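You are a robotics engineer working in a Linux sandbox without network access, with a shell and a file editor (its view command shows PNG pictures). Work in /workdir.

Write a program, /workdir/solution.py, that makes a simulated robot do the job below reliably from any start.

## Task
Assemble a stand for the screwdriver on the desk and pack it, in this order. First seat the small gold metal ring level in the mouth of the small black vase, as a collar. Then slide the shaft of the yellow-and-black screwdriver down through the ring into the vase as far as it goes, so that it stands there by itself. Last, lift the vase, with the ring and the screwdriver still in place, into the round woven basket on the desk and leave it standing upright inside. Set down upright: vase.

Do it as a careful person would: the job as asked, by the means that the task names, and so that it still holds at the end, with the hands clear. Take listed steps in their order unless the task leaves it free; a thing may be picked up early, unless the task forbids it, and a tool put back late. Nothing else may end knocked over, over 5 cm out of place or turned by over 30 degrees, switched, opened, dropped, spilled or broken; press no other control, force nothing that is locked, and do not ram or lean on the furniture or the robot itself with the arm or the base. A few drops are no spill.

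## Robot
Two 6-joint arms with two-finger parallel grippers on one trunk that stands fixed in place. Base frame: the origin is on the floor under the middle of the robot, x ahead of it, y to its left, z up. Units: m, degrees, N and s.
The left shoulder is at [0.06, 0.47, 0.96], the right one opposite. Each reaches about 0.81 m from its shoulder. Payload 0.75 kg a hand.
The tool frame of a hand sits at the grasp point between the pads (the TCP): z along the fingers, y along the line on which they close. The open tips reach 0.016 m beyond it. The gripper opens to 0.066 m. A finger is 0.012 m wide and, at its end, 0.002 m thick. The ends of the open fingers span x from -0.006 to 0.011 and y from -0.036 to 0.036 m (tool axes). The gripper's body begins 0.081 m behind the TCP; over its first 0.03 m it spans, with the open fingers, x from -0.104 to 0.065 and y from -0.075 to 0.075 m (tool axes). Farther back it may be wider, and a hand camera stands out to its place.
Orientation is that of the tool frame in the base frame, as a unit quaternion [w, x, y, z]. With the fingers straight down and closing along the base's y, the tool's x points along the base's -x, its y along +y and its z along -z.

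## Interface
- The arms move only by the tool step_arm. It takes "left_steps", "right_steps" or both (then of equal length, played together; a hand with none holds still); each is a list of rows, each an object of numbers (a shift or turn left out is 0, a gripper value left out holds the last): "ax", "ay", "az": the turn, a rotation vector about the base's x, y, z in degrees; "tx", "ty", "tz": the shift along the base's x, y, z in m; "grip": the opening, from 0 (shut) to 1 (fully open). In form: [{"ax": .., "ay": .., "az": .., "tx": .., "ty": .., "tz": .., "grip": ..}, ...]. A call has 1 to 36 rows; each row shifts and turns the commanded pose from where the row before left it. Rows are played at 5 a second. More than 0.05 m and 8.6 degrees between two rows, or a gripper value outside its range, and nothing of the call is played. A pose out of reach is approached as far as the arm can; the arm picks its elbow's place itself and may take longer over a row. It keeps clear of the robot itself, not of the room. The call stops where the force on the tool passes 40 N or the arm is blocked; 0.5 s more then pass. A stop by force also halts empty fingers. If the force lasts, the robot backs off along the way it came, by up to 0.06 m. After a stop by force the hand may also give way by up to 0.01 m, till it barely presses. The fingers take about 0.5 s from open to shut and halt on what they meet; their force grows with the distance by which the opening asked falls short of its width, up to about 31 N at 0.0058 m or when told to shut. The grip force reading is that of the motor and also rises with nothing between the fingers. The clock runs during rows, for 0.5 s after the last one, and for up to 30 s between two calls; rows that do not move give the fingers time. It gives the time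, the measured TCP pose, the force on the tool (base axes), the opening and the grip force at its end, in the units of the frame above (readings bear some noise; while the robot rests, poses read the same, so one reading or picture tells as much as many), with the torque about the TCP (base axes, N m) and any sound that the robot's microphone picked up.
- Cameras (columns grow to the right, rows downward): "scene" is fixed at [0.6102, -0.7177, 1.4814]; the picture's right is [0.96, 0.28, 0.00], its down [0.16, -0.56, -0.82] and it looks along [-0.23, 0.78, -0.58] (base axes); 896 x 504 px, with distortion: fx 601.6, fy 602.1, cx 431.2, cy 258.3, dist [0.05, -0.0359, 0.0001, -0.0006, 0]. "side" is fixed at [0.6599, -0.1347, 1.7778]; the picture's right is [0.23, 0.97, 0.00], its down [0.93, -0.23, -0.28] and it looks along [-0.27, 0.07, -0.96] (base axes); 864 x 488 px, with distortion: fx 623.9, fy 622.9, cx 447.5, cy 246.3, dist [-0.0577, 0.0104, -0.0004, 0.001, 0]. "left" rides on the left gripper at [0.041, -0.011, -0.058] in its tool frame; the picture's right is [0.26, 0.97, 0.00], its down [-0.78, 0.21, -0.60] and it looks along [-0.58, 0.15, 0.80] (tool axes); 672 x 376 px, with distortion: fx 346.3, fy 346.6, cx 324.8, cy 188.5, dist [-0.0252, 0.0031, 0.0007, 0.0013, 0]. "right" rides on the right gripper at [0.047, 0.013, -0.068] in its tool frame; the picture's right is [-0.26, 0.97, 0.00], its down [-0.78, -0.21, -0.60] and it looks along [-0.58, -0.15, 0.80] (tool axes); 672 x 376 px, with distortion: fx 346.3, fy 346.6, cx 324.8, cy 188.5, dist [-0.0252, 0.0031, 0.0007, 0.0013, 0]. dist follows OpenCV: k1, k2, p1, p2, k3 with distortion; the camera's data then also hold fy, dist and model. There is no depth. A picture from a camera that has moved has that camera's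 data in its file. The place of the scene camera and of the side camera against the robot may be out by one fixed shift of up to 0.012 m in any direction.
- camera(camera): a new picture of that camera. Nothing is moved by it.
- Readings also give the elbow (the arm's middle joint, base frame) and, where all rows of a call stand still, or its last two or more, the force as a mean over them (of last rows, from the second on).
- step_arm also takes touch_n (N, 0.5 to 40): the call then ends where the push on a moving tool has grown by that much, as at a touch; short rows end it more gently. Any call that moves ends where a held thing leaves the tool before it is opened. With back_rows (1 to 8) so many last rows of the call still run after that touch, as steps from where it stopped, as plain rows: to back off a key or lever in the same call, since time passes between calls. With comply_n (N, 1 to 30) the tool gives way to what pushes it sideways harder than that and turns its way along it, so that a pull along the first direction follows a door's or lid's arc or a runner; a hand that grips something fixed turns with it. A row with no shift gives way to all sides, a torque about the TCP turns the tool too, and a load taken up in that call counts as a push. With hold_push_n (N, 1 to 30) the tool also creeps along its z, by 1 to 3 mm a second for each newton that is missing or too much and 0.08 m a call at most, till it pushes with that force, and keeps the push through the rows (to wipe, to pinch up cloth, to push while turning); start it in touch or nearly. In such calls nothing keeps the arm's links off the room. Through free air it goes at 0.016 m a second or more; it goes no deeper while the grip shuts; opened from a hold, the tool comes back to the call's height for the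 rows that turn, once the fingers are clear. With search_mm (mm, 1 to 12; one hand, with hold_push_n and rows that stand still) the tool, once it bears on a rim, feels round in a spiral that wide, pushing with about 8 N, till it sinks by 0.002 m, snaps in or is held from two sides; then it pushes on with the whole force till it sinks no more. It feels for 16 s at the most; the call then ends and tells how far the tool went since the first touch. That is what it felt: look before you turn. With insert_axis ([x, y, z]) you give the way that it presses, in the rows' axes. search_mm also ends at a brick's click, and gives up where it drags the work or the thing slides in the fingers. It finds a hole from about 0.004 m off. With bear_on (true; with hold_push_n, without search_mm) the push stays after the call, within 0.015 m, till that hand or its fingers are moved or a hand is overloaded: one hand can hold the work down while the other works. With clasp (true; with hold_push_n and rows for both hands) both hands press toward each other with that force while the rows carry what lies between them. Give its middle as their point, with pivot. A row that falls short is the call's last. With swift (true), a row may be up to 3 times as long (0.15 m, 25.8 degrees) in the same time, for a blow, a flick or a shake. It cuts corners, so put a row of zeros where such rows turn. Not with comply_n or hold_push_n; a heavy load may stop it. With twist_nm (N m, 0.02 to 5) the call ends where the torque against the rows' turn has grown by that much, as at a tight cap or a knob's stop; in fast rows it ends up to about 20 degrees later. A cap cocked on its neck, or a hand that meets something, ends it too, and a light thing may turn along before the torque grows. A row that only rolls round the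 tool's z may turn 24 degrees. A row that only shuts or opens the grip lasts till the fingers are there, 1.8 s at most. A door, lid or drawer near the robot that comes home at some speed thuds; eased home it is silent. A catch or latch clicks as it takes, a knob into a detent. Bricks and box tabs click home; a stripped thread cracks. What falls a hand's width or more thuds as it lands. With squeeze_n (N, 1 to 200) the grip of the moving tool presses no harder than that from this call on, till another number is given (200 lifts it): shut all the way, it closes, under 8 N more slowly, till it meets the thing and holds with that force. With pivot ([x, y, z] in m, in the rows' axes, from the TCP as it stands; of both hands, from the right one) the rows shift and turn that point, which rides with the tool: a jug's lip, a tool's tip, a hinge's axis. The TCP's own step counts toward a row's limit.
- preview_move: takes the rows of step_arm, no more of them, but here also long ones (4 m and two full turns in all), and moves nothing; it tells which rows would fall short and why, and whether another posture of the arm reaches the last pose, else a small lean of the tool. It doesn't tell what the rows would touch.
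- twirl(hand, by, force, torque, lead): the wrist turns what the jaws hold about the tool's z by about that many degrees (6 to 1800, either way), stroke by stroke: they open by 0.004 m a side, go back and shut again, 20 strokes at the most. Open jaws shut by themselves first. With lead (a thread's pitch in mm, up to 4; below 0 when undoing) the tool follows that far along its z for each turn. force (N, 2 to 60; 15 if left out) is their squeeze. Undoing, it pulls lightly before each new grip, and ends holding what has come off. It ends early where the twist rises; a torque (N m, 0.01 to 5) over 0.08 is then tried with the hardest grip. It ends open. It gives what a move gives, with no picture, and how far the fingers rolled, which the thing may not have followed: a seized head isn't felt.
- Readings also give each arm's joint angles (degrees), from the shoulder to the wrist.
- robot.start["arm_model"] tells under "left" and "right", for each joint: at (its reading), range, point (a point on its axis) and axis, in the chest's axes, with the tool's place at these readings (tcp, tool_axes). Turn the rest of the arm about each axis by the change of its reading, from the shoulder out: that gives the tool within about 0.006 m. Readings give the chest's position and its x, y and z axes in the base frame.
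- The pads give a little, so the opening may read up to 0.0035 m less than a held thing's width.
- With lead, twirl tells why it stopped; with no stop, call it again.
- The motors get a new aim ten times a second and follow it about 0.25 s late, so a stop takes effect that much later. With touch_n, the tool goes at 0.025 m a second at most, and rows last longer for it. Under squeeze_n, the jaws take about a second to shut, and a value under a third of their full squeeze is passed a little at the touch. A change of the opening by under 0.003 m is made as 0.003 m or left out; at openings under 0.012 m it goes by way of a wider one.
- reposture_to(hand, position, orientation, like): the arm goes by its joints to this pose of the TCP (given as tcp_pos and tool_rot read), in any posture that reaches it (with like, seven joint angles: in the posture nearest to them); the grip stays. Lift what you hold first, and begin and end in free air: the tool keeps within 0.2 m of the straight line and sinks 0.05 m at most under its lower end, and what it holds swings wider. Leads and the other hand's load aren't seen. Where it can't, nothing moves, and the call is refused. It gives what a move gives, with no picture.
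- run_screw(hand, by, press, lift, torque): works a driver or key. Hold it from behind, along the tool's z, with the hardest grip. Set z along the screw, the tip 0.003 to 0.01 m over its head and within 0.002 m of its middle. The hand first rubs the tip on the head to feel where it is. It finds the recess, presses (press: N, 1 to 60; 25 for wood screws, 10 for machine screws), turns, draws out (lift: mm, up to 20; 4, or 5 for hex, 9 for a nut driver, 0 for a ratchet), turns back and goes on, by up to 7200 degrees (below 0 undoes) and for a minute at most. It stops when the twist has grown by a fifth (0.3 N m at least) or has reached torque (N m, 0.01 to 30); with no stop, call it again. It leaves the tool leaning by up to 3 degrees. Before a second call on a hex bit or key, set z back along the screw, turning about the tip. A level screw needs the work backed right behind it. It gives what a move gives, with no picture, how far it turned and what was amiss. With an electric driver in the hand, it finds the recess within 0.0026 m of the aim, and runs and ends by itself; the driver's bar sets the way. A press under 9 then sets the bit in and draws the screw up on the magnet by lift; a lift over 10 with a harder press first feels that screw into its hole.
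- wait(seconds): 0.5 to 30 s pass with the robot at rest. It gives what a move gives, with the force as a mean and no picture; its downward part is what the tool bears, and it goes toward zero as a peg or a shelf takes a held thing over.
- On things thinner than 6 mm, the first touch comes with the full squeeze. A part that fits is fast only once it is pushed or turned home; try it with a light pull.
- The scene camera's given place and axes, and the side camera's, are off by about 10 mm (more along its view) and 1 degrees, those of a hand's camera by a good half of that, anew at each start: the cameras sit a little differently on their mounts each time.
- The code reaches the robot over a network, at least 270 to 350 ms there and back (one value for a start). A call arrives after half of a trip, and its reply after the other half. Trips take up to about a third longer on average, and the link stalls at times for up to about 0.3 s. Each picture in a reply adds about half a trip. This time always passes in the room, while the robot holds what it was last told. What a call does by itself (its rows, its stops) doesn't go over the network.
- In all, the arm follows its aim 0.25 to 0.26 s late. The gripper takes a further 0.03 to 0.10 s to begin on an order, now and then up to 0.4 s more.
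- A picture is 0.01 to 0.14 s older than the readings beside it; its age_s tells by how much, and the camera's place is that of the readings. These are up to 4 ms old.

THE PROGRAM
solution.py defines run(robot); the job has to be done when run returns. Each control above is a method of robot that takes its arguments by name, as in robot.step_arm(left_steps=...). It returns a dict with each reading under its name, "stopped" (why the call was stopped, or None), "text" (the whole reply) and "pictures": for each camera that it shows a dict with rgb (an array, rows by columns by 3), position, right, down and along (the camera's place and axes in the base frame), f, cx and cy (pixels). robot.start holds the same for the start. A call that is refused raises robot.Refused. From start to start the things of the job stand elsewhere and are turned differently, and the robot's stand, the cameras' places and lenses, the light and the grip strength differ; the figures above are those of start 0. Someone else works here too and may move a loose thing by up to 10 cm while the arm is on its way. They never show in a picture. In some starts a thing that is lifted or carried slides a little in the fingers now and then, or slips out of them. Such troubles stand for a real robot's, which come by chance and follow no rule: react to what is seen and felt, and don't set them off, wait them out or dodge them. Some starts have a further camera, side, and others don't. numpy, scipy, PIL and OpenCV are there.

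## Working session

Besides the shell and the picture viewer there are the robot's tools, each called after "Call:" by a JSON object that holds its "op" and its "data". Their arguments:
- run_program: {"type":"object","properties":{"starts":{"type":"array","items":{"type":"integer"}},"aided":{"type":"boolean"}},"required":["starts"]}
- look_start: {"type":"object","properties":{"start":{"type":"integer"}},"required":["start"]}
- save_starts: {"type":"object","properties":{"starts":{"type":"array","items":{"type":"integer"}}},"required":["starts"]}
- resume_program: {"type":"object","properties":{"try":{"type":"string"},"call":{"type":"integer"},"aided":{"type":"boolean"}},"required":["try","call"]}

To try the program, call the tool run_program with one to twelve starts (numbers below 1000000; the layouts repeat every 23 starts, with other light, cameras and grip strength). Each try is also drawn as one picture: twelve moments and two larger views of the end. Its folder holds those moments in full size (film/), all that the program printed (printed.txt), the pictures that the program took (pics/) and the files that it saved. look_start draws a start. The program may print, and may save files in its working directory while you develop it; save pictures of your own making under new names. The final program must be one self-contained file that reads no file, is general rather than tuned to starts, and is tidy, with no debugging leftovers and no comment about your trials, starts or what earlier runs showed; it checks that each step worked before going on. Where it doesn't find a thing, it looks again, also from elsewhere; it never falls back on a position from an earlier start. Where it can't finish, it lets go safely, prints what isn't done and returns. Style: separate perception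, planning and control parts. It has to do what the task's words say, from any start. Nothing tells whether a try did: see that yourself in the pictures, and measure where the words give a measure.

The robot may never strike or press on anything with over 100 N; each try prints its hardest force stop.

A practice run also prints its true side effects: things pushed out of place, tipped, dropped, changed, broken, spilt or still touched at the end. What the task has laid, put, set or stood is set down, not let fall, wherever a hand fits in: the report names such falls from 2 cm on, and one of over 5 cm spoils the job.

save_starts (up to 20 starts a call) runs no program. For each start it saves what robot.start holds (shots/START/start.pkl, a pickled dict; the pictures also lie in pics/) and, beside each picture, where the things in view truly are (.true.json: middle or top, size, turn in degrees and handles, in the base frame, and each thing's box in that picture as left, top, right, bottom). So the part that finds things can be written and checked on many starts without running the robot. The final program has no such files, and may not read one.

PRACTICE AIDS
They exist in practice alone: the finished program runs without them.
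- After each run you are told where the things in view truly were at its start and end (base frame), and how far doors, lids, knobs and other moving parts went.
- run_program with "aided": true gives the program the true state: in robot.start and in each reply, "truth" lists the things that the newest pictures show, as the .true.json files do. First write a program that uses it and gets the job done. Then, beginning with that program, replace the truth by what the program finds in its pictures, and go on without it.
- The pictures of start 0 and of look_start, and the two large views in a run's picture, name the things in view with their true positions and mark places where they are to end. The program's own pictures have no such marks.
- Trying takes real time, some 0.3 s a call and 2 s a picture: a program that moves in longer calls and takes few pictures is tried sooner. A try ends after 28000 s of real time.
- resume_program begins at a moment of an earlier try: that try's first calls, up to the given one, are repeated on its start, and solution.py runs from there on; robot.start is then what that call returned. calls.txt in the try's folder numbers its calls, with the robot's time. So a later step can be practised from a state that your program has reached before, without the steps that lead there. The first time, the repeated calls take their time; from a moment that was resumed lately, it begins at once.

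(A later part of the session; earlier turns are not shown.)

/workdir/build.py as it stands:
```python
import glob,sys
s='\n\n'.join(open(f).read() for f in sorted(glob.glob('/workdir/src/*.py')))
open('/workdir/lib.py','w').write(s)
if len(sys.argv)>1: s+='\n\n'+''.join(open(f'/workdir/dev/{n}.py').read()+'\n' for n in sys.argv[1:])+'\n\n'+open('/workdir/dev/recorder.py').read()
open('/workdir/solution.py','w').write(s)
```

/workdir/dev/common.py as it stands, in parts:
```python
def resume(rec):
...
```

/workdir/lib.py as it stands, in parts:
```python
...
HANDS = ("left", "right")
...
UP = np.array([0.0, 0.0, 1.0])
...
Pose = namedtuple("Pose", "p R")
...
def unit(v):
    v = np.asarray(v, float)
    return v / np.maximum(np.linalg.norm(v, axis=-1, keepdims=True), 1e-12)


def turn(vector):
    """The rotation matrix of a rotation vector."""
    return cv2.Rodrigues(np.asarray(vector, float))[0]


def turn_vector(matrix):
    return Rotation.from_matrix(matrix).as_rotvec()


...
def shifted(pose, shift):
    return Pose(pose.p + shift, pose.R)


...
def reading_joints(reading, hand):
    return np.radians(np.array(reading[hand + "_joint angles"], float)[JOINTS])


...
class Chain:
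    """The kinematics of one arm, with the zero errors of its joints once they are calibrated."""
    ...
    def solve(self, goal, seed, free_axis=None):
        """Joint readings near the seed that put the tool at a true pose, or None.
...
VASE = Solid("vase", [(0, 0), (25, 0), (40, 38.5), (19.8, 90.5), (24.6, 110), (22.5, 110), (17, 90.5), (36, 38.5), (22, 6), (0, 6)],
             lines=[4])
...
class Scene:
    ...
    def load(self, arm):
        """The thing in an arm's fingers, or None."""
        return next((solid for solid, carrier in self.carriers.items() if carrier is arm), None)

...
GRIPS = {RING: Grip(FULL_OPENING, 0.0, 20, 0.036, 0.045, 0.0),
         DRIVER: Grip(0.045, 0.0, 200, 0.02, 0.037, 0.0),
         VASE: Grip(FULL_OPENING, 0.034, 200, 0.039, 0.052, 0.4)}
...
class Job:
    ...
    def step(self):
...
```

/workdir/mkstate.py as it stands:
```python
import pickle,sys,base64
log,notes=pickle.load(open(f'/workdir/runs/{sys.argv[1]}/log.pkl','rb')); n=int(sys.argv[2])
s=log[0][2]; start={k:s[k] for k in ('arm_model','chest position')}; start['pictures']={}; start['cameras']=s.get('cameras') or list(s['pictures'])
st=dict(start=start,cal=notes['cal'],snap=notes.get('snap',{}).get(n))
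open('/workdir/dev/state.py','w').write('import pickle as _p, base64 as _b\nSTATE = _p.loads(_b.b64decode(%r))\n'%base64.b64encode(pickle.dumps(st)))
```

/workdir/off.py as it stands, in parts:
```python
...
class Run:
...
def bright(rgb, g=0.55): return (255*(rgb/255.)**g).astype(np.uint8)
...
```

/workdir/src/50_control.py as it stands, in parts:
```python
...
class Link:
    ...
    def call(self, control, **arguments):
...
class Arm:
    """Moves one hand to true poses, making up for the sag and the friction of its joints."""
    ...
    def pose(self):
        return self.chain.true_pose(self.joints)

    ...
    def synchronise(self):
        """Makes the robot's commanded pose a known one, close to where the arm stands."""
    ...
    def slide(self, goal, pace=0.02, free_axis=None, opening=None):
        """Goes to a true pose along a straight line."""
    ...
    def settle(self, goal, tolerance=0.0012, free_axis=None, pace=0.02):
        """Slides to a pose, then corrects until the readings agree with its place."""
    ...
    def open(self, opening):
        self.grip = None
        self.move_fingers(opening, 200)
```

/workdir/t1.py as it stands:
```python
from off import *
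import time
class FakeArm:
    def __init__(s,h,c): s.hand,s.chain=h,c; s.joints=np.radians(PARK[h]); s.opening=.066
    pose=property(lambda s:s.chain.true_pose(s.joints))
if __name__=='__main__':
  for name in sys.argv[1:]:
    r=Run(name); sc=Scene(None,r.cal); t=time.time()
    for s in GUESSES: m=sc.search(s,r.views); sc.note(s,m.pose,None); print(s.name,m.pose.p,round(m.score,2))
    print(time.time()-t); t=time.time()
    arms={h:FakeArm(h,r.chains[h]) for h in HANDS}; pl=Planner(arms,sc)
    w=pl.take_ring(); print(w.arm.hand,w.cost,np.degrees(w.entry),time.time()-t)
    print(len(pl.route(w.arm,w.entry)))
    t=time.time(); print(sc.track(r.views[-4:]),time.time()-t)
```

View /workdir/runs/032_start60/film.png

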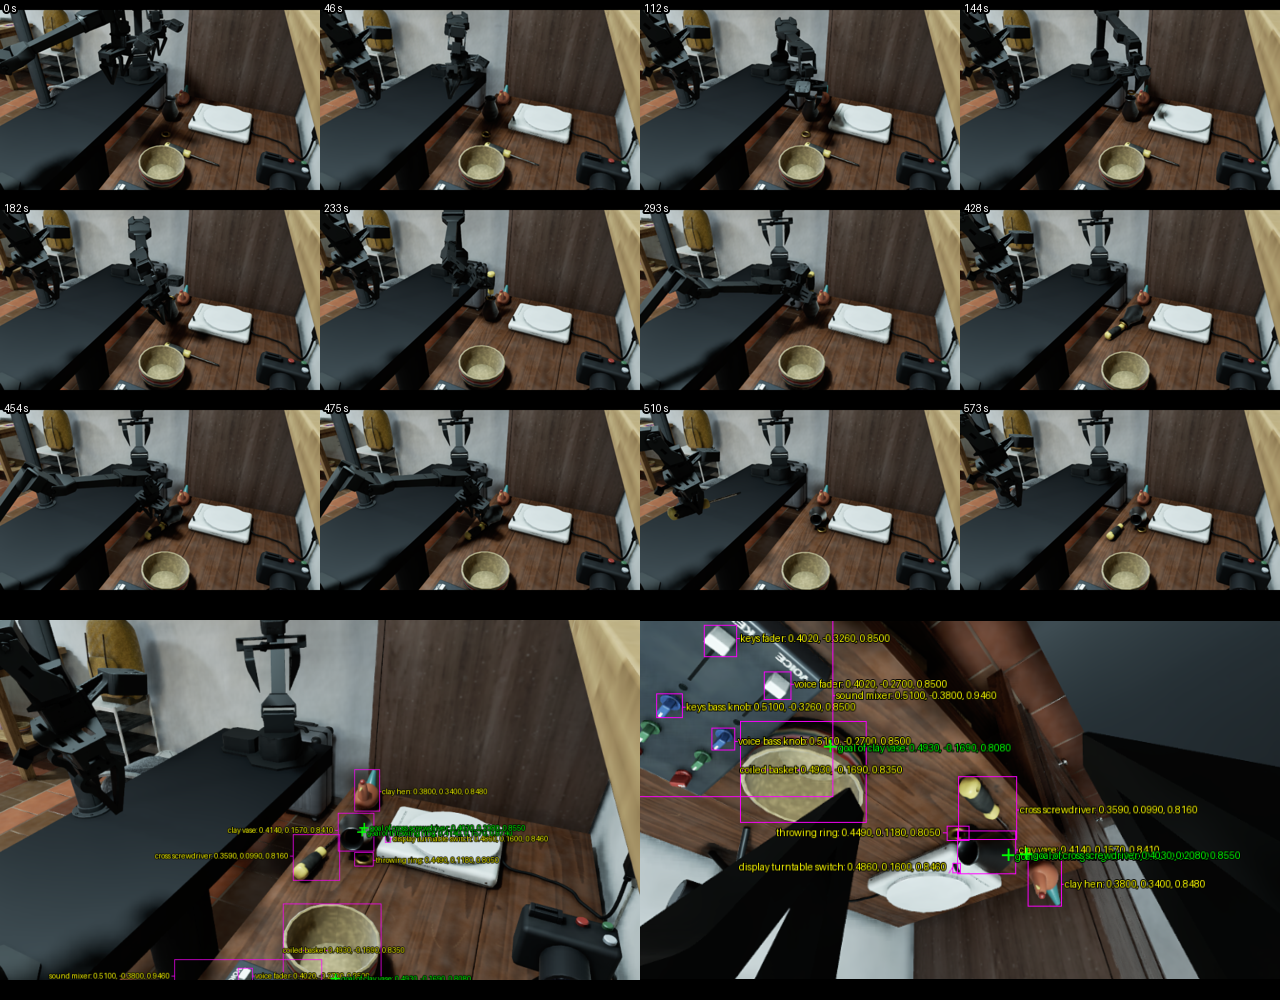

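```bash
cd /workdir && cat > t22.py <<'EOF'
from off import *
r=Run(sys.argv[1]); a,b=int(sys.argv[2]),int(sys.argv[3]); h=sys.argv[4]; cmd=None
print('zero',np.degrees(r.chains[h].zero_error).round(1))
for i,(n,k,x) in enumerate(r.log):
    if n=='reposture_to' and k['hand']==h:
        w,X,Y,Z=k['orientation']; cmd=Pose(np.array(k['position']),Rotation.from_quat([X,Y,Z,w]).as_matrix())
    if n=='step_arm' and h+'_steps' in k:
        for row in k[h+'_steps']: cmd=Pose(cmd.p+[row.get(t,0) for t in('tx','ty','tz')],turn(np.radians([row.get(t,0) for t in('ax','ay','az')]))@cmd.R)
    if n in('step_arm','reposture_to') and a<=i<=b:
        q=reading_joints(x,h); c=r.chains[h]; z=c.zero_error.copy(); c.zero_error=np.zeros(6); qc=c.solve(cmd,q); c.zero_error=z
        print(i,n[:4],'cmd',cmd.p.round(3),'read',np.round(x[h+'_tcp_pos'],3),'q',np.degrees(q).round(1),'qc',None if qc is None else np.degrees(qc).round(1)[1:5],np.round(x[h+'_ft_force']).astype(int),'STOP' if x['stopped'] else '',x['text'].split('\n')[-1][:70] if not x['stopped'] and 'chest axes' not in x['text'].split('\n')[-1] else '')
EOF
python3 t22.py 032_start60 174 212 right
```

```text
zero [-1.4 -0.1 -0.2  2.7  1.6 -4.5]
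175 step cmd [0.366 0.189 0.904] read [0.363 0.188 0.893] q [65.2 51.2 60.9  3.5  6.5 -2.4] qc [50.6 60.5  2.7  6.5] [-12 -22   3]  
176 step cmd [0.366 0.189 0.904] read [0.363 0.189 0.894] q [65.3 51.3 60.6 -1.4  6.6  2.6] qc [50.6 60.5  2.7  6.5] [ -6 -15   4]  
177 step cmd [0.366 0.19  0.928] read [0.364 0.188 0.894] q [65.2 51.3 60.5  1.2  6.9  0.1] qc [48.6 60.6  2.5  6.8] [10 20 -5]  
178 step cmd [0.366 0.19  0.951] read [0.363 0.186 0.894] q [65.1 50.8 61.2  1.3  7.4 -0.1] qc [46.7 60.4  2.2  7.3] [ 13  24 -11]  
179 step cmd [0.366 0.189 0.975] read [0.362 0.184 0.894] q [65.2 50.4 61.   1.9  9.1 -0.9] qc [44.8 59.6  1.2  9.6] [ 10  20 -21]  
180 step cmd [0.366 0.188 1.   ] read [0.364 0.184 0.9  ] q [65.  50.3 59.1  1.3 12.9 -0.5] qc [43.  58.1  0.4 12.8] [ 1  0 -1] STOP 
181 repo cmd [0.366 0.188 0.935] read [0.364 0.184 0.901] q [65.  50.3 59.1  1.2 12.3 -0.3] qc [48.1 58.5  1.3 12. ] [ 4 10 -4]  stops so far: 1, the hardest at 40 N
182 step cmd [0.366 0.189 0.955] read [0.364 0.184 0.901] q [65.  50.3 59.1  0.9 12.3 -0.2] qc [46.6 58.5  0.5 11.8] [10 18 -8]  stops so far: 1, the hardest at 40 N
183 step cmd [0.365 0.191 0.974] read [0.364 0.185 0.903] q [65.2 50.2 59.  -1.  12.4  1.9] qc [45.2 58.2 -0.3 11.7] [  9  18 -15]  stops so far: 1, the hardest at 40 N
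184 step cmd [0.364 0.192 0.994] read [0.363 0.187 0.908] q [65.2 50.1 58.6 -0.1 12.2  1. ] qc [44.  57.7 -1.1 11.8] [ 10  18 -20]  stops so far: 1, the hardest at 40 N
185 step cmd [0.364 0.191 1.012] read [0.364 0.186 0.908] q [65.2 50.  58.3 -0.7 13.1  1.6] qc [42.8 56.6 -1.4 13.8] [2 2 0] STOP 
186 repo cmd [0.366 0.191 0.944] read [0.364 0.187 0.91 ] q [65.2 50.  58.3 -0.3 12.5  1.3] qc [47.8 57.7 -0.7 12.2] [ 6 12 -3]  stops so far: 2, the hardest at 40 N
187 step cmd [0.366 0.191 0.953] read [0.364 0.187 0.91 ] q [65.2 50.  58.4 -0.4 12.4  1.4] qc [47.  57.9 -0.9 12.1] [ 8 20 -5]  stops so far: 2, the hardest at 40 N
188 step cmd [0.365 0.19  0.962] read [0.364 0.187 0.91 ] q [65.2 50.  58.5 -0.6 12.4  1.6] qc [46.2 58.1 -1.1 11.9] [ 9 22 -9]  stops so far: 2, the hardest at 40 N
189 step cmd [0.365 0.19  0.971] read [0.364 0.187 0.912] q [65.2 49.8 58.5 -1.6 12.4  2.4] qc [45.4 58.3 -1.3 11.8] [  8  18 -10]  stops so far: 2, the hardest at 40 N
190 step cmd [0.364 0.19  0.98 ] read [0.364 0.188 0.914] q [65.2 49.7 58.5 -0.6 12.2  1.3] qc [44.7 58.4 -1.6 11.8] [-2 -7 -2] STOP 
191 repo cmd [0.366 0.192 0.95 ] read [0.364 0.188 0.914] q [65.2 49.7 58.5 -1.2 12.2  1.8] qc [47.4 57.9 -0.6 11.3] [ 0 -1 -4]  stops so far: 3, the hardest at 40 N
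192 step cmd [0.366 0.192 0.973] read [0.365 0.188 0.916] q [65.2 49.7 58.3 -1.3 12.4  1.9] qc [45.7 57.4 -0.7 12. ] [  3  10 -12]  stops so far: 3, the hardest at 40 N
193 step cmd [0.366 0.191 0.994] read [0.364 0.189 0.921] q [65.3 49.6 57.1 -0.6 14.2  1.2] qc [44.3 56.4 -0.8 14.1] [  4   9 -17]  stops so far: 3, the hardest at 40 N
194 step cmd [0.366 0.189 1.013] read [0.364 0.189 0.925] q [65.2 49.5 55.7 -0.3 17.   0.8] qc [43.1 54.9 -0.9 16.8] [  8  21 -21]  stops so far: 3, the hardest at 40 N
195 step cmd [0.367 0.187 1.033] read [0.365 0.19  0.933] q [65.2 49.4 53.7  0.1 19.7  0.4] qc [42.1 53.  -0.9 19.7] [ 12  28 -23]  stops so far: 3, the hardest at 40 N
196 step cmd [0.367 0.186 1.052] read [0.364 0.186 0.928] q [65.1 49.4 53.6  0.4 21.9  0.1] qc [41.3 50.7 -1.  22.8] [-4 -9 -9]  stops so far: 3, the hardest at 40 N
197 step cmd [0.367 0.186 1.052] read [0.364 0.186 0.928] q [65.1 49.4 53.6  0.4 21.9  0.1] qc [41.3 50.7 -1.  22.8] [-4 -8 -9]  stops so far: 3, the hardest at 40 N
198 step cmd [0.369 0.177 1.045] read [0.365 0.179 0.915] q [64.8 49.3 55.7  0.  21.3  0.4] qc [39.6 54.7 -1.  21. ] [12 30 -7]  stops so far: 3, the hardest at 40 N
199 step cmd [0.371 0.168 1.043] read [0.368 0.17  0.912] q [64.3 47.7 59.3  0.2 19.4  0.1] qc [37.8 58.2 -1.  19.3] [15 29 -8]  stops so far: 3, the hardest at 40 N
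200 step cmd [0.374 0.159 1.042] read [0.372 0.16  0.912] q [63.7 46.1 62.5  0.2 17.8  0.1] qc [36.2 61.4 -1.  17.8] [13 28 -9]  stops so far: 3, the hardest at 40 N
201 step cmd [0.377 0.148 1.04 ] read [0.373 0.149 0.911] q [63.1 44.1 66.5  0.8 15.6 -0.3] qc [34.2 65.2 -0.9 16. ] [13 27 -8]  stops so far: 3, the hardest at 40 N
202 step cmd [0.384 0.125 1.037] read [0.38  0.125 0.91 ] q [61.7 40.7 73.1  0.1 12.5  0.6] qc [30.6 71.9 -0.8 12.9] [12 24 -8]  stops so far: 3, the hardest at 40 N
203 step cmd [0.395 0.088 1.034] read [0.391 0.09  0.914] q [59.3 35.4 82.4  4.   7.6 -3.3] qc [25.5 81.1 -0.6  8.7] [11 21 -7]  stops so far: 3, the hardest at 40 N
204 step cmd [0.406 0.052 1.032] read [0.402 0.054 0.914] q [56.7 31.1 90.4  8.5  3.5 -7.5] qc [21.  88.9 -0.2  5.4] [ 11  17 -10]  stops so far: 3, the hardest at 40 N
205 step cmd [0.417 0.015 1.031] read [0.413 0.018 0.913] q [ 54.1  27.7  96.8  15.    0.8 -13.6] qc [16.9 95.6  0.9  2.6] [ 13  15 -10]  stops so far: 3, the hardest at 40 N
206 step cmd [ 0.428 -0.021  1.031] read [ 0.424 -0.02   0.916] q [ 51.1  23.7 103.1  -0.2  -1.9   1.9] qc [ 13.1 101.4  15.3   0.3] [13 16 -9]  stops so far: 3, the hardest at 40 N
207 step cmd [ 0.439 -0.058  1.032] read [ 0.436 -0.054  0.918] q [ 47.8  20.8 108.   -4.5  -4.1   6.1] qc [  9.6 106.4  -4.8  -1.5] [12 15 -9]  stops so far: 3, the hardest at 40 N
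208 step cmd [ 0.451 -0.095  1.034] read [ 0.443 -0.083  0.931] q [ 45.1  17.  112.4  -4.6  -6.7   6.7] qc [  6.3 110.7  -3.1  -2.9] [ 11  15 -12]  stops so far: 3, the hardest at 40 N
209 step cmd [ 0.462 -0.131  1.036] read [ 0.447 -0.103  0.953] q [ 43.2  13.  115.8  -4.6  -9.4   8.5] qc [  3.4 114.3  -2.6  -3.9] [13 26 -4]  stops so far: 3, the hardest at 40 N
210 step cmd [ 0.463 -0.136  1.037] read [ 0.447 -0.106  0.956] q [ 42.9  12.5 116.1  -6.1  -9.4  10.1] qc [  3.  114.7  -2.5  -4. ] [13 32 -2]  stops so far: 3, the hardest at 40 N
```

```bash
cd /workdir && python3 - <<'EOF'
import pickle,glob,collections
log,notes=pickle.load(open('runs/032_start60/log.pkl','rb'))
for i in (194,195,196,197,198):
    n,k,r=log[i]; print(i,[l for l in r['text'].split('\n') if not l.startswith(('left','right_','chest','time'))])
print(log[196][1])
seen=collections.Counter()
import re
for f in glob.glob('runs/03[02]_*/log.pkl')+glob.glob('runs/029_*/log.pkl'):
    for n,k,r in pickle.load(open(f,'rb'))[0]:
        for l in r.get('text','').split('\n'):
            if not l.startswith(('left','right_','chest','time','right joints')): seen[n+': '+re.sub(r'[-\d.]+','#',l)[:170]]+=1
for k,v in seen.most_common(): print(v,k)
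EOF
```

```text
194 ["right joints allow a turn about the tool's z of: [170.0, -180.0]", 'stops so far: 3, the hardest at 40 N']
195 ["right joints allow a turn about the tool's z of: [170.0, -180.0]", 'stops so far: 3, the hardest at 40 N']
196 ["right joints allow a turn about the tool's z of: [170.0, -170.0]", 'stops so far: 3, the hardest at 40 N']
197 ["right joints allow a turn about the tool's z of: [170.0, -170.0]", 'stops so far: 3, the hardest at 40 N']
198 ["right joints allow a turn about the tool's z of: [170.0, -170.0]", 'stops so far: 3, the hardest at 40 N']
{'right_steps': [{'tx': 1.401083109672796e-05, 'ty': -0.0004199150967633958, 'tz': 0.004866529333988012, 'ax': -0.004196345093639648, 'ay': -0.009474528769086983, 'az': -0.023932659301405174}, {'tx': 1.6248807885976824e-05, 'ty': -0.00042392091937420995, 'tz': 0.004866152464651052, 'ax': -0.003647328917682906, 'ay': -0.0082943240550745, 'az': -0.02508528809817188}, {'tx': 1.6248807885976824e-05, 'ty': -0.00042392091937420995, 'tz': 0.004866152464651052, 'ax': -0.003647328917682906, 'ay': -0.0082943240550745, 'az': -0.02508528809817188}, {'tx': 1.796890246263949e-05, 'ty': -0.00042700336994411225, 'tz': 0.004865870033784692, 'ax': -0.0032007776752774088, 'ay': -0.007331421049444912, 'az': -0.026002405887889223}]}
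3292 camera: taken
177 step_arm: stops so far: #, the hardest at # N
16 reposture_to: stops so far: #, the hardest at # N
8 step_arm: stopped in row # (right hand): the force on the tool passed its limit at # N (the readings are from after the stop); the commanded pose is now the measured one
7 step_arm: stopped in row # (left hand): the force on the tool passed its limit at # N (the readings are from after the stop); the commanded pose is now the measured one
3 step_arm: stopped in row # (right hand): the held thing left the tool; the commanded pose is now the measured one
1 step_arm: heard: thud, thud
1 step_arm: right hand out of reach, approached as far as the arm can: row # (row #: the arm can't take that pose from this posture; short by # m and # degrees)
```

```bash
cd /workdir && ls runs/032_start60/film runs/032_start60/pics | tr '\n' ' ' | cut -c1-900; sed -n 1,60p off.py
```

```text
runs/032_start60/film: 00_0s.png 01_46s.png 02_112s.png 03_144s.png 04_182s.png 05_233s.png 06_293s.png 07_428s.png 08_454s.png 09_475s.png 10_510s.png 11_573s.png  runs/032_start60/pics: 000_left.json 000_left.png 000_right.json 000_right.png 000_scene.json 000_scene.png 000_side.json 000_side.png 007_right.json 007_right.png 010_right.json 010_right.png 012_right.json 012_right.png 015_right.json 015_right.png 017_right.json 017_right.png 020_right.json 020_right.png 022_right.json 022_right.png 025_right.json 025_right.png 029_left.json 029_left.png 031_left.json 031_left.png 034_left.json 034_left.png 037_left.json 037_left.png 039_left.json 039_left.png 042_left.json 042_left.png 044_left.json 044_left.png 047_left.json 047_left.png 050_scene.json 050_scene.png 051_right.json 051_right.png 052_left.json 052_left.png 053_side.json 053_side.png 056_scene.json 056_scene.png 057_right.j
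import pickle, sys, numpy as np, cv2
from lib import *
np.set_printoptions(precision=4, suppress=True, linewidth=200)
class Run:
        s.log, s.notes = pickle.load(open(f'/workdir/runs/{path}/log.pkl','rb'))
        s.start = s.log[0][2]
        s.chains = {h: Chain(s.start, h) for h in HANDS}
        s.views = []; s.T = {}; reading = s.start; T={}
        for i,(n,k,r) in enumerate(s.log):
            if 'left_tcp_pos' in r: reading = r
            for t in r.get('truth') or []: T[t['name']] = t
            for c,p in (r.get('pictures') or {}).items():
                v = View(c,p,reading); v.i = i; v.T = dict(T); s.views.append(v)
        s.T = T
        s.cal = Calibration(s.chains, s.start.get('cameras') or list(s.start['pictures']))
        import os
        if os.path.exists(f'/workdir/runs/{path}/cal.npy'): s.notes['cal']=np.load(f'/workdir/runs/{path}/cal.npy')
        if 'cal' in s.notes and len(s.notes['cal'])==len(s.cal.values): s.apply(s.notes['cal'])
    def apply(s, values):
        s.cal.values = values
        for h in HANDS: s.chains[h].zero_error = values[s.cal.slots[h]][6:].copy()
        for v in s.views: s.cal.place(v)
    def v(s, i, name=None):
        return [v for v in s.views if v.i==i and name in (None,v.name)][0]
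def bright(rgb, g=0.55): return (255*(rgb/255.)**g).astype(np.uint8)
def crop(v, centre, half, out=400, lines=(), g=0.55):
    c = v.project(centre); r = half/v.pixel_size(centre); k = out/(2*r)
    M = np.array([[k,0,out/2-k*c[0]],[0,k,out/2-k*c[1]]])
    im = cv2.warpAffine(bright(v.rgb,g)[...,::-1].copy(), M, (out,out), flags=cv2.INTER_CUBIC)
    for pts,col in lines:
        for u in v.project(pts).reshape(-1,2):
            u = M@np.r_[u,1]
            if np.all(np.abs(u)<5000): cv2.circle(im,(int(u[0]*16),int(u[1]*16)),16,col,-1,cv2.LINE_AA,4)
    cv2.putText(im,f'{getattr(v,"i","")} {v.name}',(3,14),0,0.5,(0,255,255),1)
    return im
def sheet(ims, cols, out='/workdir/v/m.png'):
    ims=list(ims)
    while len(ims)%cols: ims.append(np.zeros_like(ims[0]))
    cv2.imwrite(out,np.vstack([np.hstack(ims[i:i+cols]) for i in range(0,len(ims),cols)]))
def circle(c, r, n=40, axis=UP):
    a=np.linspace(0,2*np.pi,n,endpoint=False); F=frame_about(axis)
    return np.asarray(c)+r*(np.cos(a)[:,None]*F[:,0]+np.sin(a)[:,None]*F[:,1])
def show(v, items, centre, half, out=450, g=0.5):
    lines=[]
    for solid,pose in items:
        o=solid.outline(pose,v.p); ok=v.sees(o.points)
        for s2,p2 in items:
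            if s2 is not solid: ok&=~s2.hides(p2,o.points,v.p)
        lines+=[(o.points[ok&~o.yellow],(0,0,255)),(o.points[ok&o.yellow],(255,0,255))]
    return crop(v,centre,half,out,[l for l in lines if len(l[0])],g)
def stand(xy,z=DESK_Z): return Pose(np.array([xy[0],xy[1],z]),np.eye(3))
class SnapArm:
    def __init__(s,h,c,q,op=.066): s.hand,s.chain,s.joints,s.opening=h,c,q,op
    pose=property(lambda s:s.chain.true_pose(s.joints))
def scene_at(r,i):
    "the scene as known after call i"
    v=[v for v in r.views if v.i<=i][-1]; sc=Scene(None,r.cal)
    rd=[x[2] for x in r.log[:i+1] if 'left_tcp_pos' in x[2]][-1]
    sc.arms={h:SnapArm(h,r.chains[h],reading_joints(rd,h),rd[h+'_gripper_width']) for h in HANDS}
```

```bash
cd /workdir && python3 - <<'EOF'
from off import *
a=cv2.imread('runs/032_start60/film/06_293s.png'); a=bright(a)
r=Run('032_start60'); vs=[v for v in r.views if v.name=='side' and 168<=v.i<=176]
b=bright(vs[-1].rgb)[...,::-1]; b=cv2.resize(b,(a.shape[1],int(b.shape[0]*a.shape[1]/b.shape[1])))
cv2.imwrite('v/m.png',np.vstack([a,b])); print(a.shape)
for i in (176,195,199): x=r.log[i][2]; print(x['right_elbow'],x['right_torque'],x['right_ft_force'],x['left_tcp_pos'],x['left_ft_force'],x['left_elbow'])
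EOF
```

```text
(400, 640, 3)
[0.173, -0.223, 1.1011] [0.22, 0.0, -0.04] [-6.4, -15.4, 4.3] [0.1759, 0.2523, 1.117] [2.6, -5.3, 3.3] [0.0179, 0.5478, 1.2529]
[0.1721, -0.2279, 1.1099] [0.41, -0.18, 0.0] [12.2, 28.1, -23.1] [0.1759, 0.2526, 1.1174] [-0.3, 0.3, 0.2] [0.0179, 0.5478, 1.2529]
[0.1741, -0.234, 1.118] [-0.14, 0.15, -0.01] [14.6, 29.2, -8.0] [0.1759, 0.2526, 1.1174] [-0.4, 0.3, -0.3] [0.0179, 0.5478, 1.2529]
```

View /workdir/v/m.png

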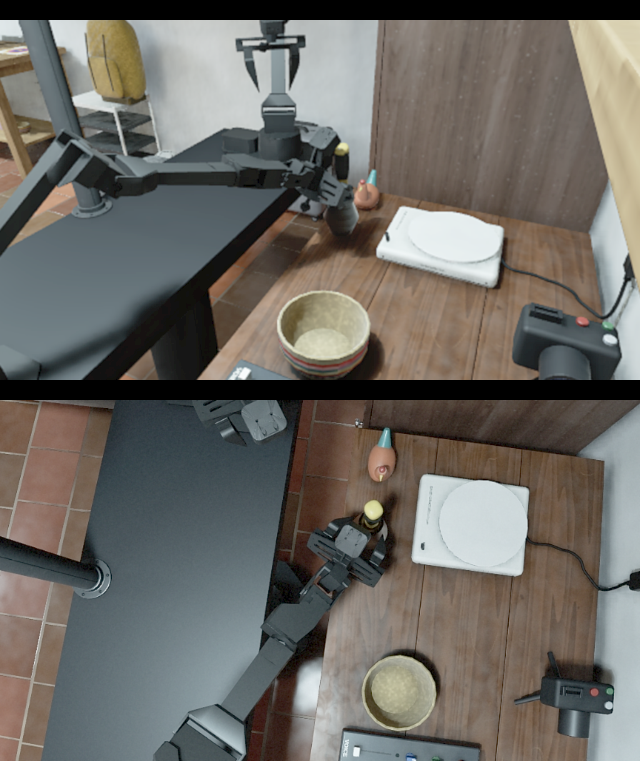

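```bash
cd /workdir && cat > dev/stuck.py <<'EOF'
def main(rec):
    job = resume(rec); arm = job.arms["right"]; arm.grip = GRIPS[VASE]
    def say(tag):
        x = job.link.reading; q = arm.joints; z = arm.chain.zero_error.copy(); arm.chain.zero_error = np.zeros(6)
        qc = arm.chain.solve(arm.command, q); arm.chain.zero_error = z
        print(tag, "z%.3f" % arm.pose.p[2], np.degrees(q).round(1)[1:3], "lag", None if qc is None else np.degrees(q - qc).round(1)[1:3], np.round(x["right_ft_force"]), "stops", sum(1 for n, k, x in rec.log if x.get("stopped")))
    def go(tag, f):
        try: f()
        except Setback as e: tag += " FAIL"
        say(tag)
    home = arm.pose; say("start")
    globals()["CAREFUL_ROWS"] = 36
    go("whole", lambda: arm.slide(shifted(home, .09 * UP), .02, UP))
    go("down", lambda: arm.slide(shifted(home, .003 * UP), .01, UP))
    inward = unit((arm.chain.shoulder - home.p) * [1, 1, 0])
    go("slant", lambda: arm.slide(shifted(home, .09 * UP + .05 * inward), .02, UP))
    go("down", lambda: arm.slide(shifted(home, .003 * UP), .01, UP))
    globals()["CAREFUL_ROWS"] = 4
    go("chunk", lambda: arm.slide(shifted(home, .09 * UP), .02, UP))
EOF
python3 mkstate.py 032_start60 176 && python3 build.py state common stuck
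```

```text
(no output)
```

Call:
{"op": "resume_program", "data": {"try": "032_start60", "call": 176}}

```text
start 60: the program ran to its end; ended at 311 s after 17 calls; force stops 4, the hardest at 40 N; side effects: clay vase tipped; picture: runs/033_start60/film.png
truly, at the start (base frame, m): throwing ring middle [0.4, 0.06, 0.805], turned 0.0 degrees; clay vase middle [0.37, 0.18, 0.855], turned 0.0 degrees; cross screwdriver middle [0.53, -0.02, 0.815], turned 0.0 degrees; coiled basket middle [0.469, -0.144, 0.835], turned -175.0 degrees; display turntable switch middle [0.486, 0.16, 0.846], turned to -0.0 degrees (shut 0.0, open 36.0); clay hen middle [0.38, 0.34, 0.848], turned -90.0 degrees; voice fader middle [0.402, -0.27, 0.85], slid to 0.0 (shut 0.0, open 0.064); keys fader middle [0.402, -0.326, 0.85], slid to 0.0 (shut 0.0, open 0.064); voice bass knob middle [0.51, -0.27, 0.85], turned to 130.0 degrees (shut 0.0, open 260.0); display turntable plate middle [0.61, 0.23, 0.841], turned to 0.0 degrees (shut 0.0, open 360.0); display turntable middle [0.59, 0.23, 0.817], turned -90.0 degrees; tape fader middle [0.402, -0.382, 0.85], slid to 0.0 (shut 0.0, open 0.064); voice treble knob middle [0.562, -0.27, 0.85], turned to 130.0 degrees (shut 0.0, open 260.0)
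truly, at the end (base frame, m): throwing ring middle [0.336, 0.026, 0.816], turned 12.0 degrees; clay vase middle [0.339, 0.082, 0.834], turned -5.0 degrees; cross screwdriver middle [0.327, 0.013, 0.811], turned 81.0 degrees; coiled basket middle [0.469, -0.144, 0.835], turned -175.0 degrees; display turntable switch middle [0.486, 0.16, 0.846], turned to -0.0 degrees (shut 0.0, open 36.0); clay hen middle [0.38, 0.34, 0.848], turned -90.0 degrees; display turntable middle [0.59, 0.23, 0.817], turned -90.0 degrees; display turntable plate middle [0.61, 0.23, 0.841], turned to 0.0 degrees (shut 0.0, open 360.0)
truly, parts that move: display turntable switch turns from 0 (shut) to 36 (open) degrees: -0 at the start, -0 to -0 on the way, -0 at the end; voice fader slides from 0 (shut) to 64 (open) mm: 0 at the start, 0 to 0 on the way, 0 at the end; keys fader slides from 0 (shut) to 64 (open) mm: 0 at the start, 0 to 0 on the way, 0 at the end; voice bass knob turns from 0 (shut) to 260 (open) degrees: 130 at the start, 130 to 130 on the way, 130 at the end; display turntable plate turns from 0 (shut) to 360 (open) degrees: 0 at the start, 0 to 0 on the way, 0 at the end; tape fader slides from 0 (shut) to 64 (open) mm: 0 at the start, 0 to 0 on the way, 0 at the end; voice treble knob turns from 0 (shut) to 260 (open) degrees: 130 at the start, 130 to 130 on the way, 130 at the end; main fader slides from 0 (shut) to 64 (open) mm: 0 at the start, 0 to 0 on the way, 0 at the end
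start z0.892 [51.3 60.6] lag [1.8 0.4] [ 5.  7. -2.] stops 0
whole FAIL z0.904 [50.4 58.4] lag [2.3 0.6] [ 6. 15. -3.] stops 3
down z0.892 [51.2 60.4] lag [0.7 0.1] [4. 5. 4.] stops 3
slant FAIL z0.986 [33.8 74.9] lag [2.  0.6] [ 2.  2. -2.] stops 5
down FAIL z0.904 [50.6 60.9] lag [2.2 0.5] [ 4. 11. -4.] stops 5
chunk FAIL z0.915 [49.8 60.7] lag [2.2 0.5] [ 5. 12. -2.] stops 5
```

```bash
cd /workdir
python3 - <<'EOF'
from off import *
log,notes=pickle.load(open('runs/033_start60/log.pkl','rb'))
for i,(n,k,x) in enumerate(log):
    if 'right_tcp_pos' in x: print(i,n[:5],len(k.get('right_steps',[])),x['time_s'],np.round(x['right_tcp_pos'],3),np.round(x['right_joint angles'],1)[[1,3,5]],x['right_gripper_width'],np.round(x['right_ft_force']),(x.get('stopped') or '')[:75])
EOF
```

```text
0 start 0 267.5 [0.363 0.189 0.894] [51.3 60.6  6.6] 0.0432 [ -7. -16.   4.] 
1 repos 0 268.6 [0.363 0.189 0.893] [51.3 60.6  6.6] 0.0432 [ -6. -15.   3.] 
2 repos 0 269.7 [0.363 0.189 0.893] [51.4 60.6  6.6] 0.0432 [ 5.  7. -2.] 
3 step_ 18 273.3 [0.362 0.187 0.9  ] [50.9 57.7 13.8] 0.043 [3. 8. 2.] stopped in row 15 (right hand): the force on the tool passed its limit at 4
4 repos 0 274.4 [0.364 0.187 0.9  ] [50.9 57.8 13.6] 0.043 [ 1. -1. -4.] 
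5 step_ 24 276.9 [0.363 0.186 0.898] [50.8 58.5 12.6] 0.043 [ 0. -1. -1.] stopped in row 9 (right hand): the force on the tool passed its limit at 40
6 repos 0 278.0 [0.364 0.187 0.899] [50.8 58.5 12.3] 0.043 [-1. -1. -3.] 
7 step_ 36 283.9 [0.365 0.186 0.905] [50.4 58.4 12.5] 0.043 [-1. -3. -1.] stopped in row 26 (right hand): the force on the tool passed its limit at 4
8 repos 0 284.9 [0.365 0.187 0.906] [50.4 58.4 11.9] 0.043 [ 6. 15. -3.] 
9 step_ 7 287.2 [0.363 0.188 0.894] [51.2 60.4  7.3] 0.043 [4. 5. 4.] 
10 step_ 29 290.4 [0.36  0.184 0.894] [50.2 62.3  6.9] 0.043 [-2. -7. -0.] stopped in row 12 (right hand): the force on the tool passed its limit at 4
11 repos 0 291.4 [0.36  0.185 0.896] [50.2 62.3  6.4] 0.043 [ 2. 11. -3.] 
12 step_ 34 299.0 [0.342 0.146 0.988] [33.8 74.9  8.8] 0.0341 [-1. -6. -2.] stopped in row 32 (right hand): the held thing left the tool; the commanded
13 repos 0 300.0 [0.342 0.146 0.988] [33.8 74.9  8.7] 0.0341 [ 2.  2. -2.] 
14 step_ 30 306.9 [0.364 0.19  0.903] [50.6 60.9  5.8] 0.0341 [ -8. -22.   4.] 
15 repos 0 307.9 [0.365 0.191 0.906] [50.6 60.8  5. ] 0.0341 [ 4. 11. -4.] 
16 step_ 4 309.6 [0.364 0.191 0.913] [49.8 60.8  5.9] 0.0341 [  0.   2. -10.] 
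17 repos 0 310.6 [0.365 0.192 0.917] [49.8 60.7  5. ] 0.0341 [ 5. 12. -2.] 
```

```bash
cd /workdir && cat > t23.py <<'EOF'
import pickle,glob,sys
from lib import *
np.set_printoptions(precision=1, suppress=True, linewidth=200)
rows=[]
for f in sorted(glob.glob('runs/*/log.pkl')):
    if f[5:8] < '018': continue
    log,notes=pickle.load(open(f,'rb'))
    if 'steps' not in notes or 'snap' not in notes: continue
    held=[(i,c) for i,s in sorted(notes['snap'].items()) for n,c,p in s if n=='vase' and c in HANDS]
    if not held: continue
    i,h=held[0]; ch=Chain(log[0][2],h); x=log[i][2]
    j=i+1
    while j+1<len(log) and log[j+1][0]!='camera': j+=1
    y=log[j][2]; dz=sum(r.get('tz',0) for n,k,_ in log[i+1:j+1] for r in k.get(h+'_steps',[]))
    reach=np.linalg.norm((np.array(x[h+'_tcp_pos'])-ch.shoulder)[:2])
    stops=sum(1 for k,c in held if k+1<len(log) and log[k+1][2].get('stopped'))
    z=[log[k][2] for k,c in held if h+'_tcp_pos' in log[k][2]][-1]
    rows.append((reach,f"{f[5:17]} {h[0]} reach {reach:.3f} q {np.degrees(reading_joints(x,h))[[1,2,4]]} cmd dz {dz:.3f} got {y[h+'_tcp_pos'][2]-x[h+'_tcp_pos'][2]:.3f} F {np.round(y[h+'_ft_force'])} stops {stops} end reach {np.linalg.norm((np.array(z[h+'_tcp_pos'])-ch.shoulder)[:2]):.3f}"))
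for r in sorted(rows): print(r[1])
EOF
python3 t23.py; cat t4.py | head -50
```

```text
032_start44/ r reach 0.631 q [34.4 92.8 -7.3] cmd dz 0.124 got 0.089 F [  1.  -2. -13.] stops 0 end reach 0.516
030_start44/ r reach 0.632 q [34.5 92.4 -7. ] cmd dz 0.124 got 0.097 F [ -1.   0. -10.] stops 0 end reach 0.600
030_start43/ r reach 0.637 q [36.1 89.  -1.6] cmd dz 0.125 got 0.088 F [  2.   0. -14.] stops 0 end reach 0.504
019_start0/l r reach 0.659 q [38.  85.2 -5.3] cmd dz 0.120 got 0.080 F [ -1.   0. -13.] stops 0 end reach 0.503
029_start23/ r reach 0.659 q [37.9 85.4 -5.8] cmd dz 0.127 got 0.087 F [ -1.   0. -13.] stops 0 end reach 0.502
032_start62/ r reach 0.676 q [41.2 79.  -1.2] cmd dz 0.123 got 0.086 F [  2.   0. -13.] stops 0 end reach 0.433
030_start49/ r reach 0.676 q [41.9 81.2 -7.5] cmd dz 0.129 got 0.087 F [ -1.  -1. -14.] stops 0 end reach 0.457
030_start56/ r reach 0.677 q [ 41.8  82.2 -11.3] cmd dz 0.129 got 0.085 F [  1.   0. -12.] stops 0 end reach 0.487
030_start48/ r reach 0.677 q [42.  80.7 -7. ] cmd dz 0.126 got 0.087 F [  4.   6. -10.] stops 0 end reach 0.450
032_start57/ r reach 0.678 q [40.9 79.5 -2.8] cmd dz 0.129 got 0.087 F [ -0.   0. -14.] stops 0 end reach 0.446
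030_start55/ r reach 0.679 q [42.8 76.2  2.8] cmd dz 0.130 got 0.087 F [  0.   0. -13.] stops 0 end reach 0.539
029_start31/ r reach 0.679 q [43.2 75.7  3.8] cmd dz 0.132 got 0.087 F [  0.   2. -12.] stops 0 end reach 0.511
032_start59/ r reach 0.680 q [43.1 79.5 -6.1] cmd dz 0.129 got 0.086 F [  1.  -0. -14.] stops 0 end reach 0.568
019_start6/l r reach 0.680 q [42.3 77.6 -0.4] cmd dz 0.122 got 0.077 F [ -2.   0. -13.] stops 0 end reach 0.477
032_start61/ r reach 0.682 q [43.  78.6 -4.5] cmd dz 0.130 got 0.087 F [  0.  -1. -14.] stops 0 end reach 0.425
030_start50/ r reach 0.702 q [46.2 69.5  3.6] cmd dz 0.132 got 0.089 F [ -2.  -3. -13.] stops 0 end reach 0.463
032_start58/ r reach 0.702 q [46.2 69.2  4.2] cmd dz 0.132 got 0.088 F [  1.   2. -12.] stops 0 end reach 0.505
030_start45/ r reach 0.704 q [46.3 69.6  2.1] cmd dz 0.128 got 0.087 F [ -1.   1. -13.] stops 0 end reach 0.463
029_start35/ r reach 0.704 q [46.4 71.8 -3.5] cmd dz 0.132 got 0.087 F [ -0.  -1. -13.] stops 0 end reach 0.504
032_start42/ r reach 0.704 q [47.2 68.1  5.2] cmd dz 0.132 got 0.090 F [  0.   4. -12.] stops 0 end reach 0.437
030_start51/ r reach 0.705 q [46.5 68.7  3.9] cmd dz 0.133 got 0.085 F [ -0.   1. -13.] stops 0 end reach 0.512
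030_start42/ r reach 0.706 q [47.6 67.6  5.3] cmd dz 0.132 got 0.090 F [ -0.   3. -12.] stops 0 end reach 0.435
029_start24/ r reach 0.719 q [50.2 61.7  9.3] cmd dz 0.133 got 0.087 F [  1.  -0. -13.] stops 0 end reach 0.452
019_start1/l r reach 0.721 q [50.5 60.8  9.2] cmd dz 0.266 got 0.091 F [12. 11. -8.] stops 2 end reach 0.693
029_start30/ r reach 0.722 q [50.1 65.1 -0.9] cmd dz 0.132 got 0.087 F [  0.   2. -12.] stops 0 end reach 0.506
032_start60/ r reach 0.725 q [51.3 60.6  6.6] cmd dz 0.295 got 0.062 F [13. 32. -2.] stops 3 end reach 0.700
029_start41/ r reach 0.743 q [55.5 57.8 -2.7] cmd dz 0.137 got 0.088 F [  2.   4. -12.] stops 0 end reach 0.483
import os; os.environ['OMP_NUM_THREADS']=os.environ['OPENBLAS_NUM_THREADS']='1'
from t1 import *
L=np.load('layouts.npy'); s=pickle.load(open('shots/0/start.pkl','rb'))
arms={h:FakeArm(h,Chain(s,h)) for h in HANDS}
def d(w): return 'None' if not w else '%s %.1f %s'%(w.arm.hand[0],w.cost,np.degrees(w.entry).round().astype(int))
def fake_clutter(l):
    g=desk_grid(CELL); box=lambda c,h:np.all(np.abs(g[...,:2]-c)<h,axis=-1)
    taken=box(l[:2]+[.01,.165],[.03,.055])|box(l[:2]+[.22,.05],[.12,.1])|box([l[0]+.145,l[7]-.08-.15],[.14,.145])|box([.6,l[1]+.45],[.96-l[0]-.31,.18])
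    c=Clutter.__new__(Clutter); c.corner=g[0,0,:2]; c.gaps=CELL*(ndimage.distance_transform_edt(~taken)-ndimage.distance_transform_edt(taken)); return c
def build(l):
    sc=Scene(None,None); sc.clutter=fake_clutter(l)
    sc.note(VASE,standing(l[0:2]),None); sc.note(RING,standing(l[2:4],.8045),None); sc.note(DRIVER,lying_driver(l[4:6]+[.1,0],0),None); sc.note(BASKET,standing(l[6:8]),None)
    return sc
def plan(sc):
    pl=Planner(arms,sc); v=sc.pose(VASE).p; w=pl.take_ring(); out=f'{v[:2].round(2)}'
    out+=f' ring {w.arm.hand[0]} {w.cost:.1f} t{np.degrees(np.arcsin(-w.goal.R[2,0])):.0f}' if w else ' ring NONE'
    sc.note(RING,standing(v,.911),VASE); w=pl.press_ring([0,np.pi]); out+=f' press {w.arm.hand[0]} {w.cost:.1f}' if w else ' press NONE'
    w=pl.take_driver()
    if w:
        h=compose(inverse(sc.pose(DRIVER)),w.goal); p=pl.put_driver(w.arm,h)
        out+=f' | drv {w.cost-p.cost:.1f} t{np.degrees(np.arcsin(w.goal.R[0,2])):.0f} r{np.degrees(np.arcsin(w.goal.R[1,2])):.0f} a{h.p[2]:.3f} put {p.arm.hand[0]} {p.cost:.1f} e{np.degrees(w.entry[2]):.0f},{np.degrees(p.entry[2]):.0f}'
    else: out+=' | drv NONE'
    sc.note(DRIVER,standing(v,.812),VASE)
    w=pl.take_vase()
    if w:
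        h=compose(inverse(sc.pose(VASE)),w.goal); p=pl.put_vase(w.arm,h)
        out+=f' | vase {w.arm.hand[0]} {w.cost-p.cost:.1f} p{np.degrees(np.arcsin(-w.goal.R[2,2])):.0f} put {p.cost:.1f} e{np.degrees(w.arm.chain.solve(w.goal,w.entry,UP)[2]):.0f},{np.degrees(p.entry[2]):.0f}'
    else: out+=' | vase NONE'
    return out
def displaced(seed):
    rng=np.random.default_rng(seed); l=L[seed%23]; s=[VASE,RING,DRIVER,BASKET,VASE][seed%5]
    for k in range(300):
        sc=build(l); dv=rng.uniform(.05,.1)*heading(rng.uniform(0,6.28)); p=shifted(sc.pose(s),dv); c,r=s.spheres(p)
        if s is BASKET: c=c[-1:]; r=r[-1:]
        g=ndimage.map_coordinates(sc.clutter.gaps,(c[:,:2]-sc.clutter.corner).T/CELL,order=1,mode='nearest')
        ok=np.min(g-r)>.012 and np.min(c[:,0]-r*.7)>l[0]-.06
        for o,q in sc.bodies(s):
            c2,r2=o.spheres(q); ok&=np.min(np.linalg.norm(c[:,None,:2]-c2[:,:2],axis=2)-r[:,None]-r2)>.012
        if ok: sc.note(s,p,None); return f'{seed} {s.name[:4]} {dv[:2].round(2)} '+plan(sc)
    return f'{seed} none'
if __name__=='__main__':
    from multiprocessing import Pool
    if sys.argv[1]=='base':
        def f(i): return f'{i} '+plan(build(L[i]))
        print('\n'.join(Pool(2).map(f,range(23))))
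    else: print('\n'.join(Pool(2).map(displaced,range(int(sys.argv[1]),int(sys.argv[2])),1)))
```

```bash
cd /workdir && cat > dev/stuck.py <<'EOF'
def main(rec):
    job = resume(rec); arm = job.arms["right"]; arm.grip = GRIPS[VASE]; ch = arm.chain
    def cmd(qc):
        pose = ch.pose(qc); step = np.r_[pose.p - arm.command.p, np.degrees(turn_vector(pose.R @ arm.command.R.T))]
        n = 1 + int(np.linalg.norm(step[:3]) / .012); arm.command = pose
        x = job.link.call("step_arm", right_steps=[dict(zip(("tx", "ty", "tz", "ax", "ay", "az"), (step / n).tolist()))] * n + [{"tz": 0.}])
        q = arm.joints
        print("%.1f/%.1f l%.1f/%.1f F%s%s" % (*np.degrees(q[1:3]), *np.degrees(q - qc)[1:3], np.round(x["right_ft_force"]).astype(int), " STOP" if x["stopped"] else ""), end=" | ")
        if x["stopped"]: arm.synchronise()
        return x["stopped"]
    home = arm.pose; q0 = arm.joints; d = lambda *a: np.radians([a[0], a[1], a[2], 0, a[3], 0])
    print("elbow lift"); cmd(q0 + d(0, -2, -3, 2)); cmd(q0 + d(0, -2, -6, 5))
    print("\nshoulder")
    for s in (3, 4, 4.5, 5, 5.5, 6, 6.5):
        if cmd(q0 + d(0, -s, -6, 5)): break
    print("\nwaist")
    for w in (-1.5, 0): cmd(q0 + d(w, -5.5, -6, 5))
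    print("\nelbow dither")
    for e in (-5.5, -5, -4.5, -4):
        if cmd(q0 + d(0, -5, e, 5)): break
    print("\nempty")
    arm.synchronise(); arm.settle(home, .002, UP); arm.open(.066); arm.slide(shifted(home, .0 * UP), free_axis=UP); arm.synchronise(); q0 = arm.joints
    for s in (2, 2.5, 3, 3.5, 4, 4.5): cmd(q0 + d(0, -s, -.6, 0))
EOF
python3 build.py state common stuck
```

```text
(no output)
```

Call:
{"op": "resume_program", "data": {"try": "032_start60", "call": 176}}

```text
start 60: the program ran to its end; ended at 291 s after 18 calls; force stops 0; side effects: screwdriver is still touched; picture: runs/034_start60/film.png
truly, at the start (base frame, m): throwing ring middle [0.4, 0.06, 0.805], turned 0.0 degrees; clay vase middle [0.37, 0.18, 0.855], turned 0.0 degrees; cross screwdriver middle [0.53, -0.02, 0.815], turned 0.0 degrees; coiled basket middle [0.469, -0.144, 0.835], turned -175.0 degrees; display turntable switch middle [0.486, 0.16, 0.846], turned to -0.0 degrees (shut 0.0, open 36.0); clay hen middle [0.38, 0.34, 0.848], turned -90.0 degrees; voice fader middle [0.402, -0.27, 0.85], slid to 0.0 (shut 0.0, open 0.064); keys fader middle [0.402, -0.326, 0.85], slid to 0.0 (shut 0.0, open 0.064); voice bass knob middle [0.51, -0.27, 0.85], turned to 130.0 degrees (shut 0.0, open 260.0); display turntable plate middle [0.61, 0.23, 0.841], turned to 0.0 degrees (shut 0.0, open 360.0); display turntable middle [0.59, 0.23, 0.817], turned -90.0 degrees; tape fader middle [0.402, -0.382, 0.85], slid to 0.0 (shut 0.0, open 0.064); voice treble knob middle [0.562, -0.27, 0.85], turned to 130.0 degrees (shut 0.0, open 260.0)
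truly, at the end (base frame, m): throwing ring middle [0.37, 0.2, 0.908], turned 29.0 degrees; clay vase middle [0.371, 0.2, 0.855], turned -7.0 degrees; cross screwdriver middle [0.376, 0.195, 0.912], turned -147.0 degrees; coiled basket middle [0.469, -0.144, 0.835], turned -175.0 degrees; display turntable switch middle [0.486, 0.16, 0.846], turned to -0.0 degrees (shut 0.0, open 36.0); clay hen middle [0.38, 0.34, 0.848], turned -90.0 degrees; display turntable middle [0.59, 0.23, 0.817], turned -90.0 degrees; display turntable plate middle [0.61, 0.23, 0.841], turned to 0.0 degrees (shut 0.0, open 360.0)
truly, parts that move: display turntable switch turns from 0 (shut) to 36 (open) degrees: -0 at the start, -0 to -0 on the way, -0 at the end; voice fader slides from 0 (shut) to 64 (open) mm: 0 at the start, 0 to 0 on the way, 0 at the end; keys fader slides from 0 (shut) to 64 (open) mm: 0 at the start, 0 to 0 on the way, 0 at the end; voice bass knob turns from 0 (shut) to 260 (open) degrees: 130 at the start, 130 to 130 on the way, 130 at the end; display turntable plate turns from 0 (shut) to 360 (open) degrees: 0 at the start, 0 to 0 on the way, 0 at the end; tape fader slides from 0 (shut) to 64 (open) mm: 0 at the start, 0 to 0 on the way, 0 at the end; voice treble knob turns from 0 (shut) to 260 (open) degrees: 130 at the start, 130 to 130 on the way, 130 at the end
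elbow lift
51.4/58.6 l2.0/1.0 F[ -8 -15  -4] | 51.3/56.0 l2.0/1.4 F[ -7 -17  -6] | 
shoulder
51.4/55.5 l3.0/0.9 F[ 0  1 -6] | 51.3/55.4 l4.0/0.8 F[  0   3 -12] | 51.3/55.2 l4.4/0.6 F[  2   3 -14] | 49.9/54.7 l3.6/0.1 F[ 5 14  2] STOP | 
waist
49.2/54.8 l3.3/0.2 F[12 25 -1] | 49.0/55.0 l3.1/0.4 F[ 7 16 -7] | 
elbow dither
49.0/55.5 l2.6/0.4 F[12 23 -4] | 48.9/56.0 l2.6/0.4 F[ 9 24 -2] | 48.9/56.3 l2.6/0.2 F[10 21 -2] | 48.8/57.2 l2.5/0.6 F[ 9 22 -2] | 
empty
Traceback (most recent call last):
  File "solution.py", line 1768, in run
    try: main(rec)
         ~~~~^^^^^
  File "solution.py", line 1739, in main
    arm.synchronise(); arm.settle(home, .002, UP); arm.open(.066); arm.slide(shifted(home, .0 * UP), free_axis=UP); arm.synchronise(); q0 = arm.joints
                       ~~~~~~~~~~^^^^^^^^^^^^^^^^
  File "solution.py", line 1361, in settle
    self.slide(goal, pace, free_axis)
    ~~~~~~~~~~^^^^^^^^^^^^^^^^^^^^^^^
  File "solution.py", line 1350, in slide
    self.follow(path, opening)
    ~~~~~~~~~~~^^^^^^^^^^^^^^^
  File "solution.py", line 1324, in follow
    stopped = self.play(rows)
  File "solution.py", line 1313, in play
    raise Setback(f"the load has slipped out of the {self.hand} hand")
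<run_path>.Setback: the load has slipped out of the right hand
```

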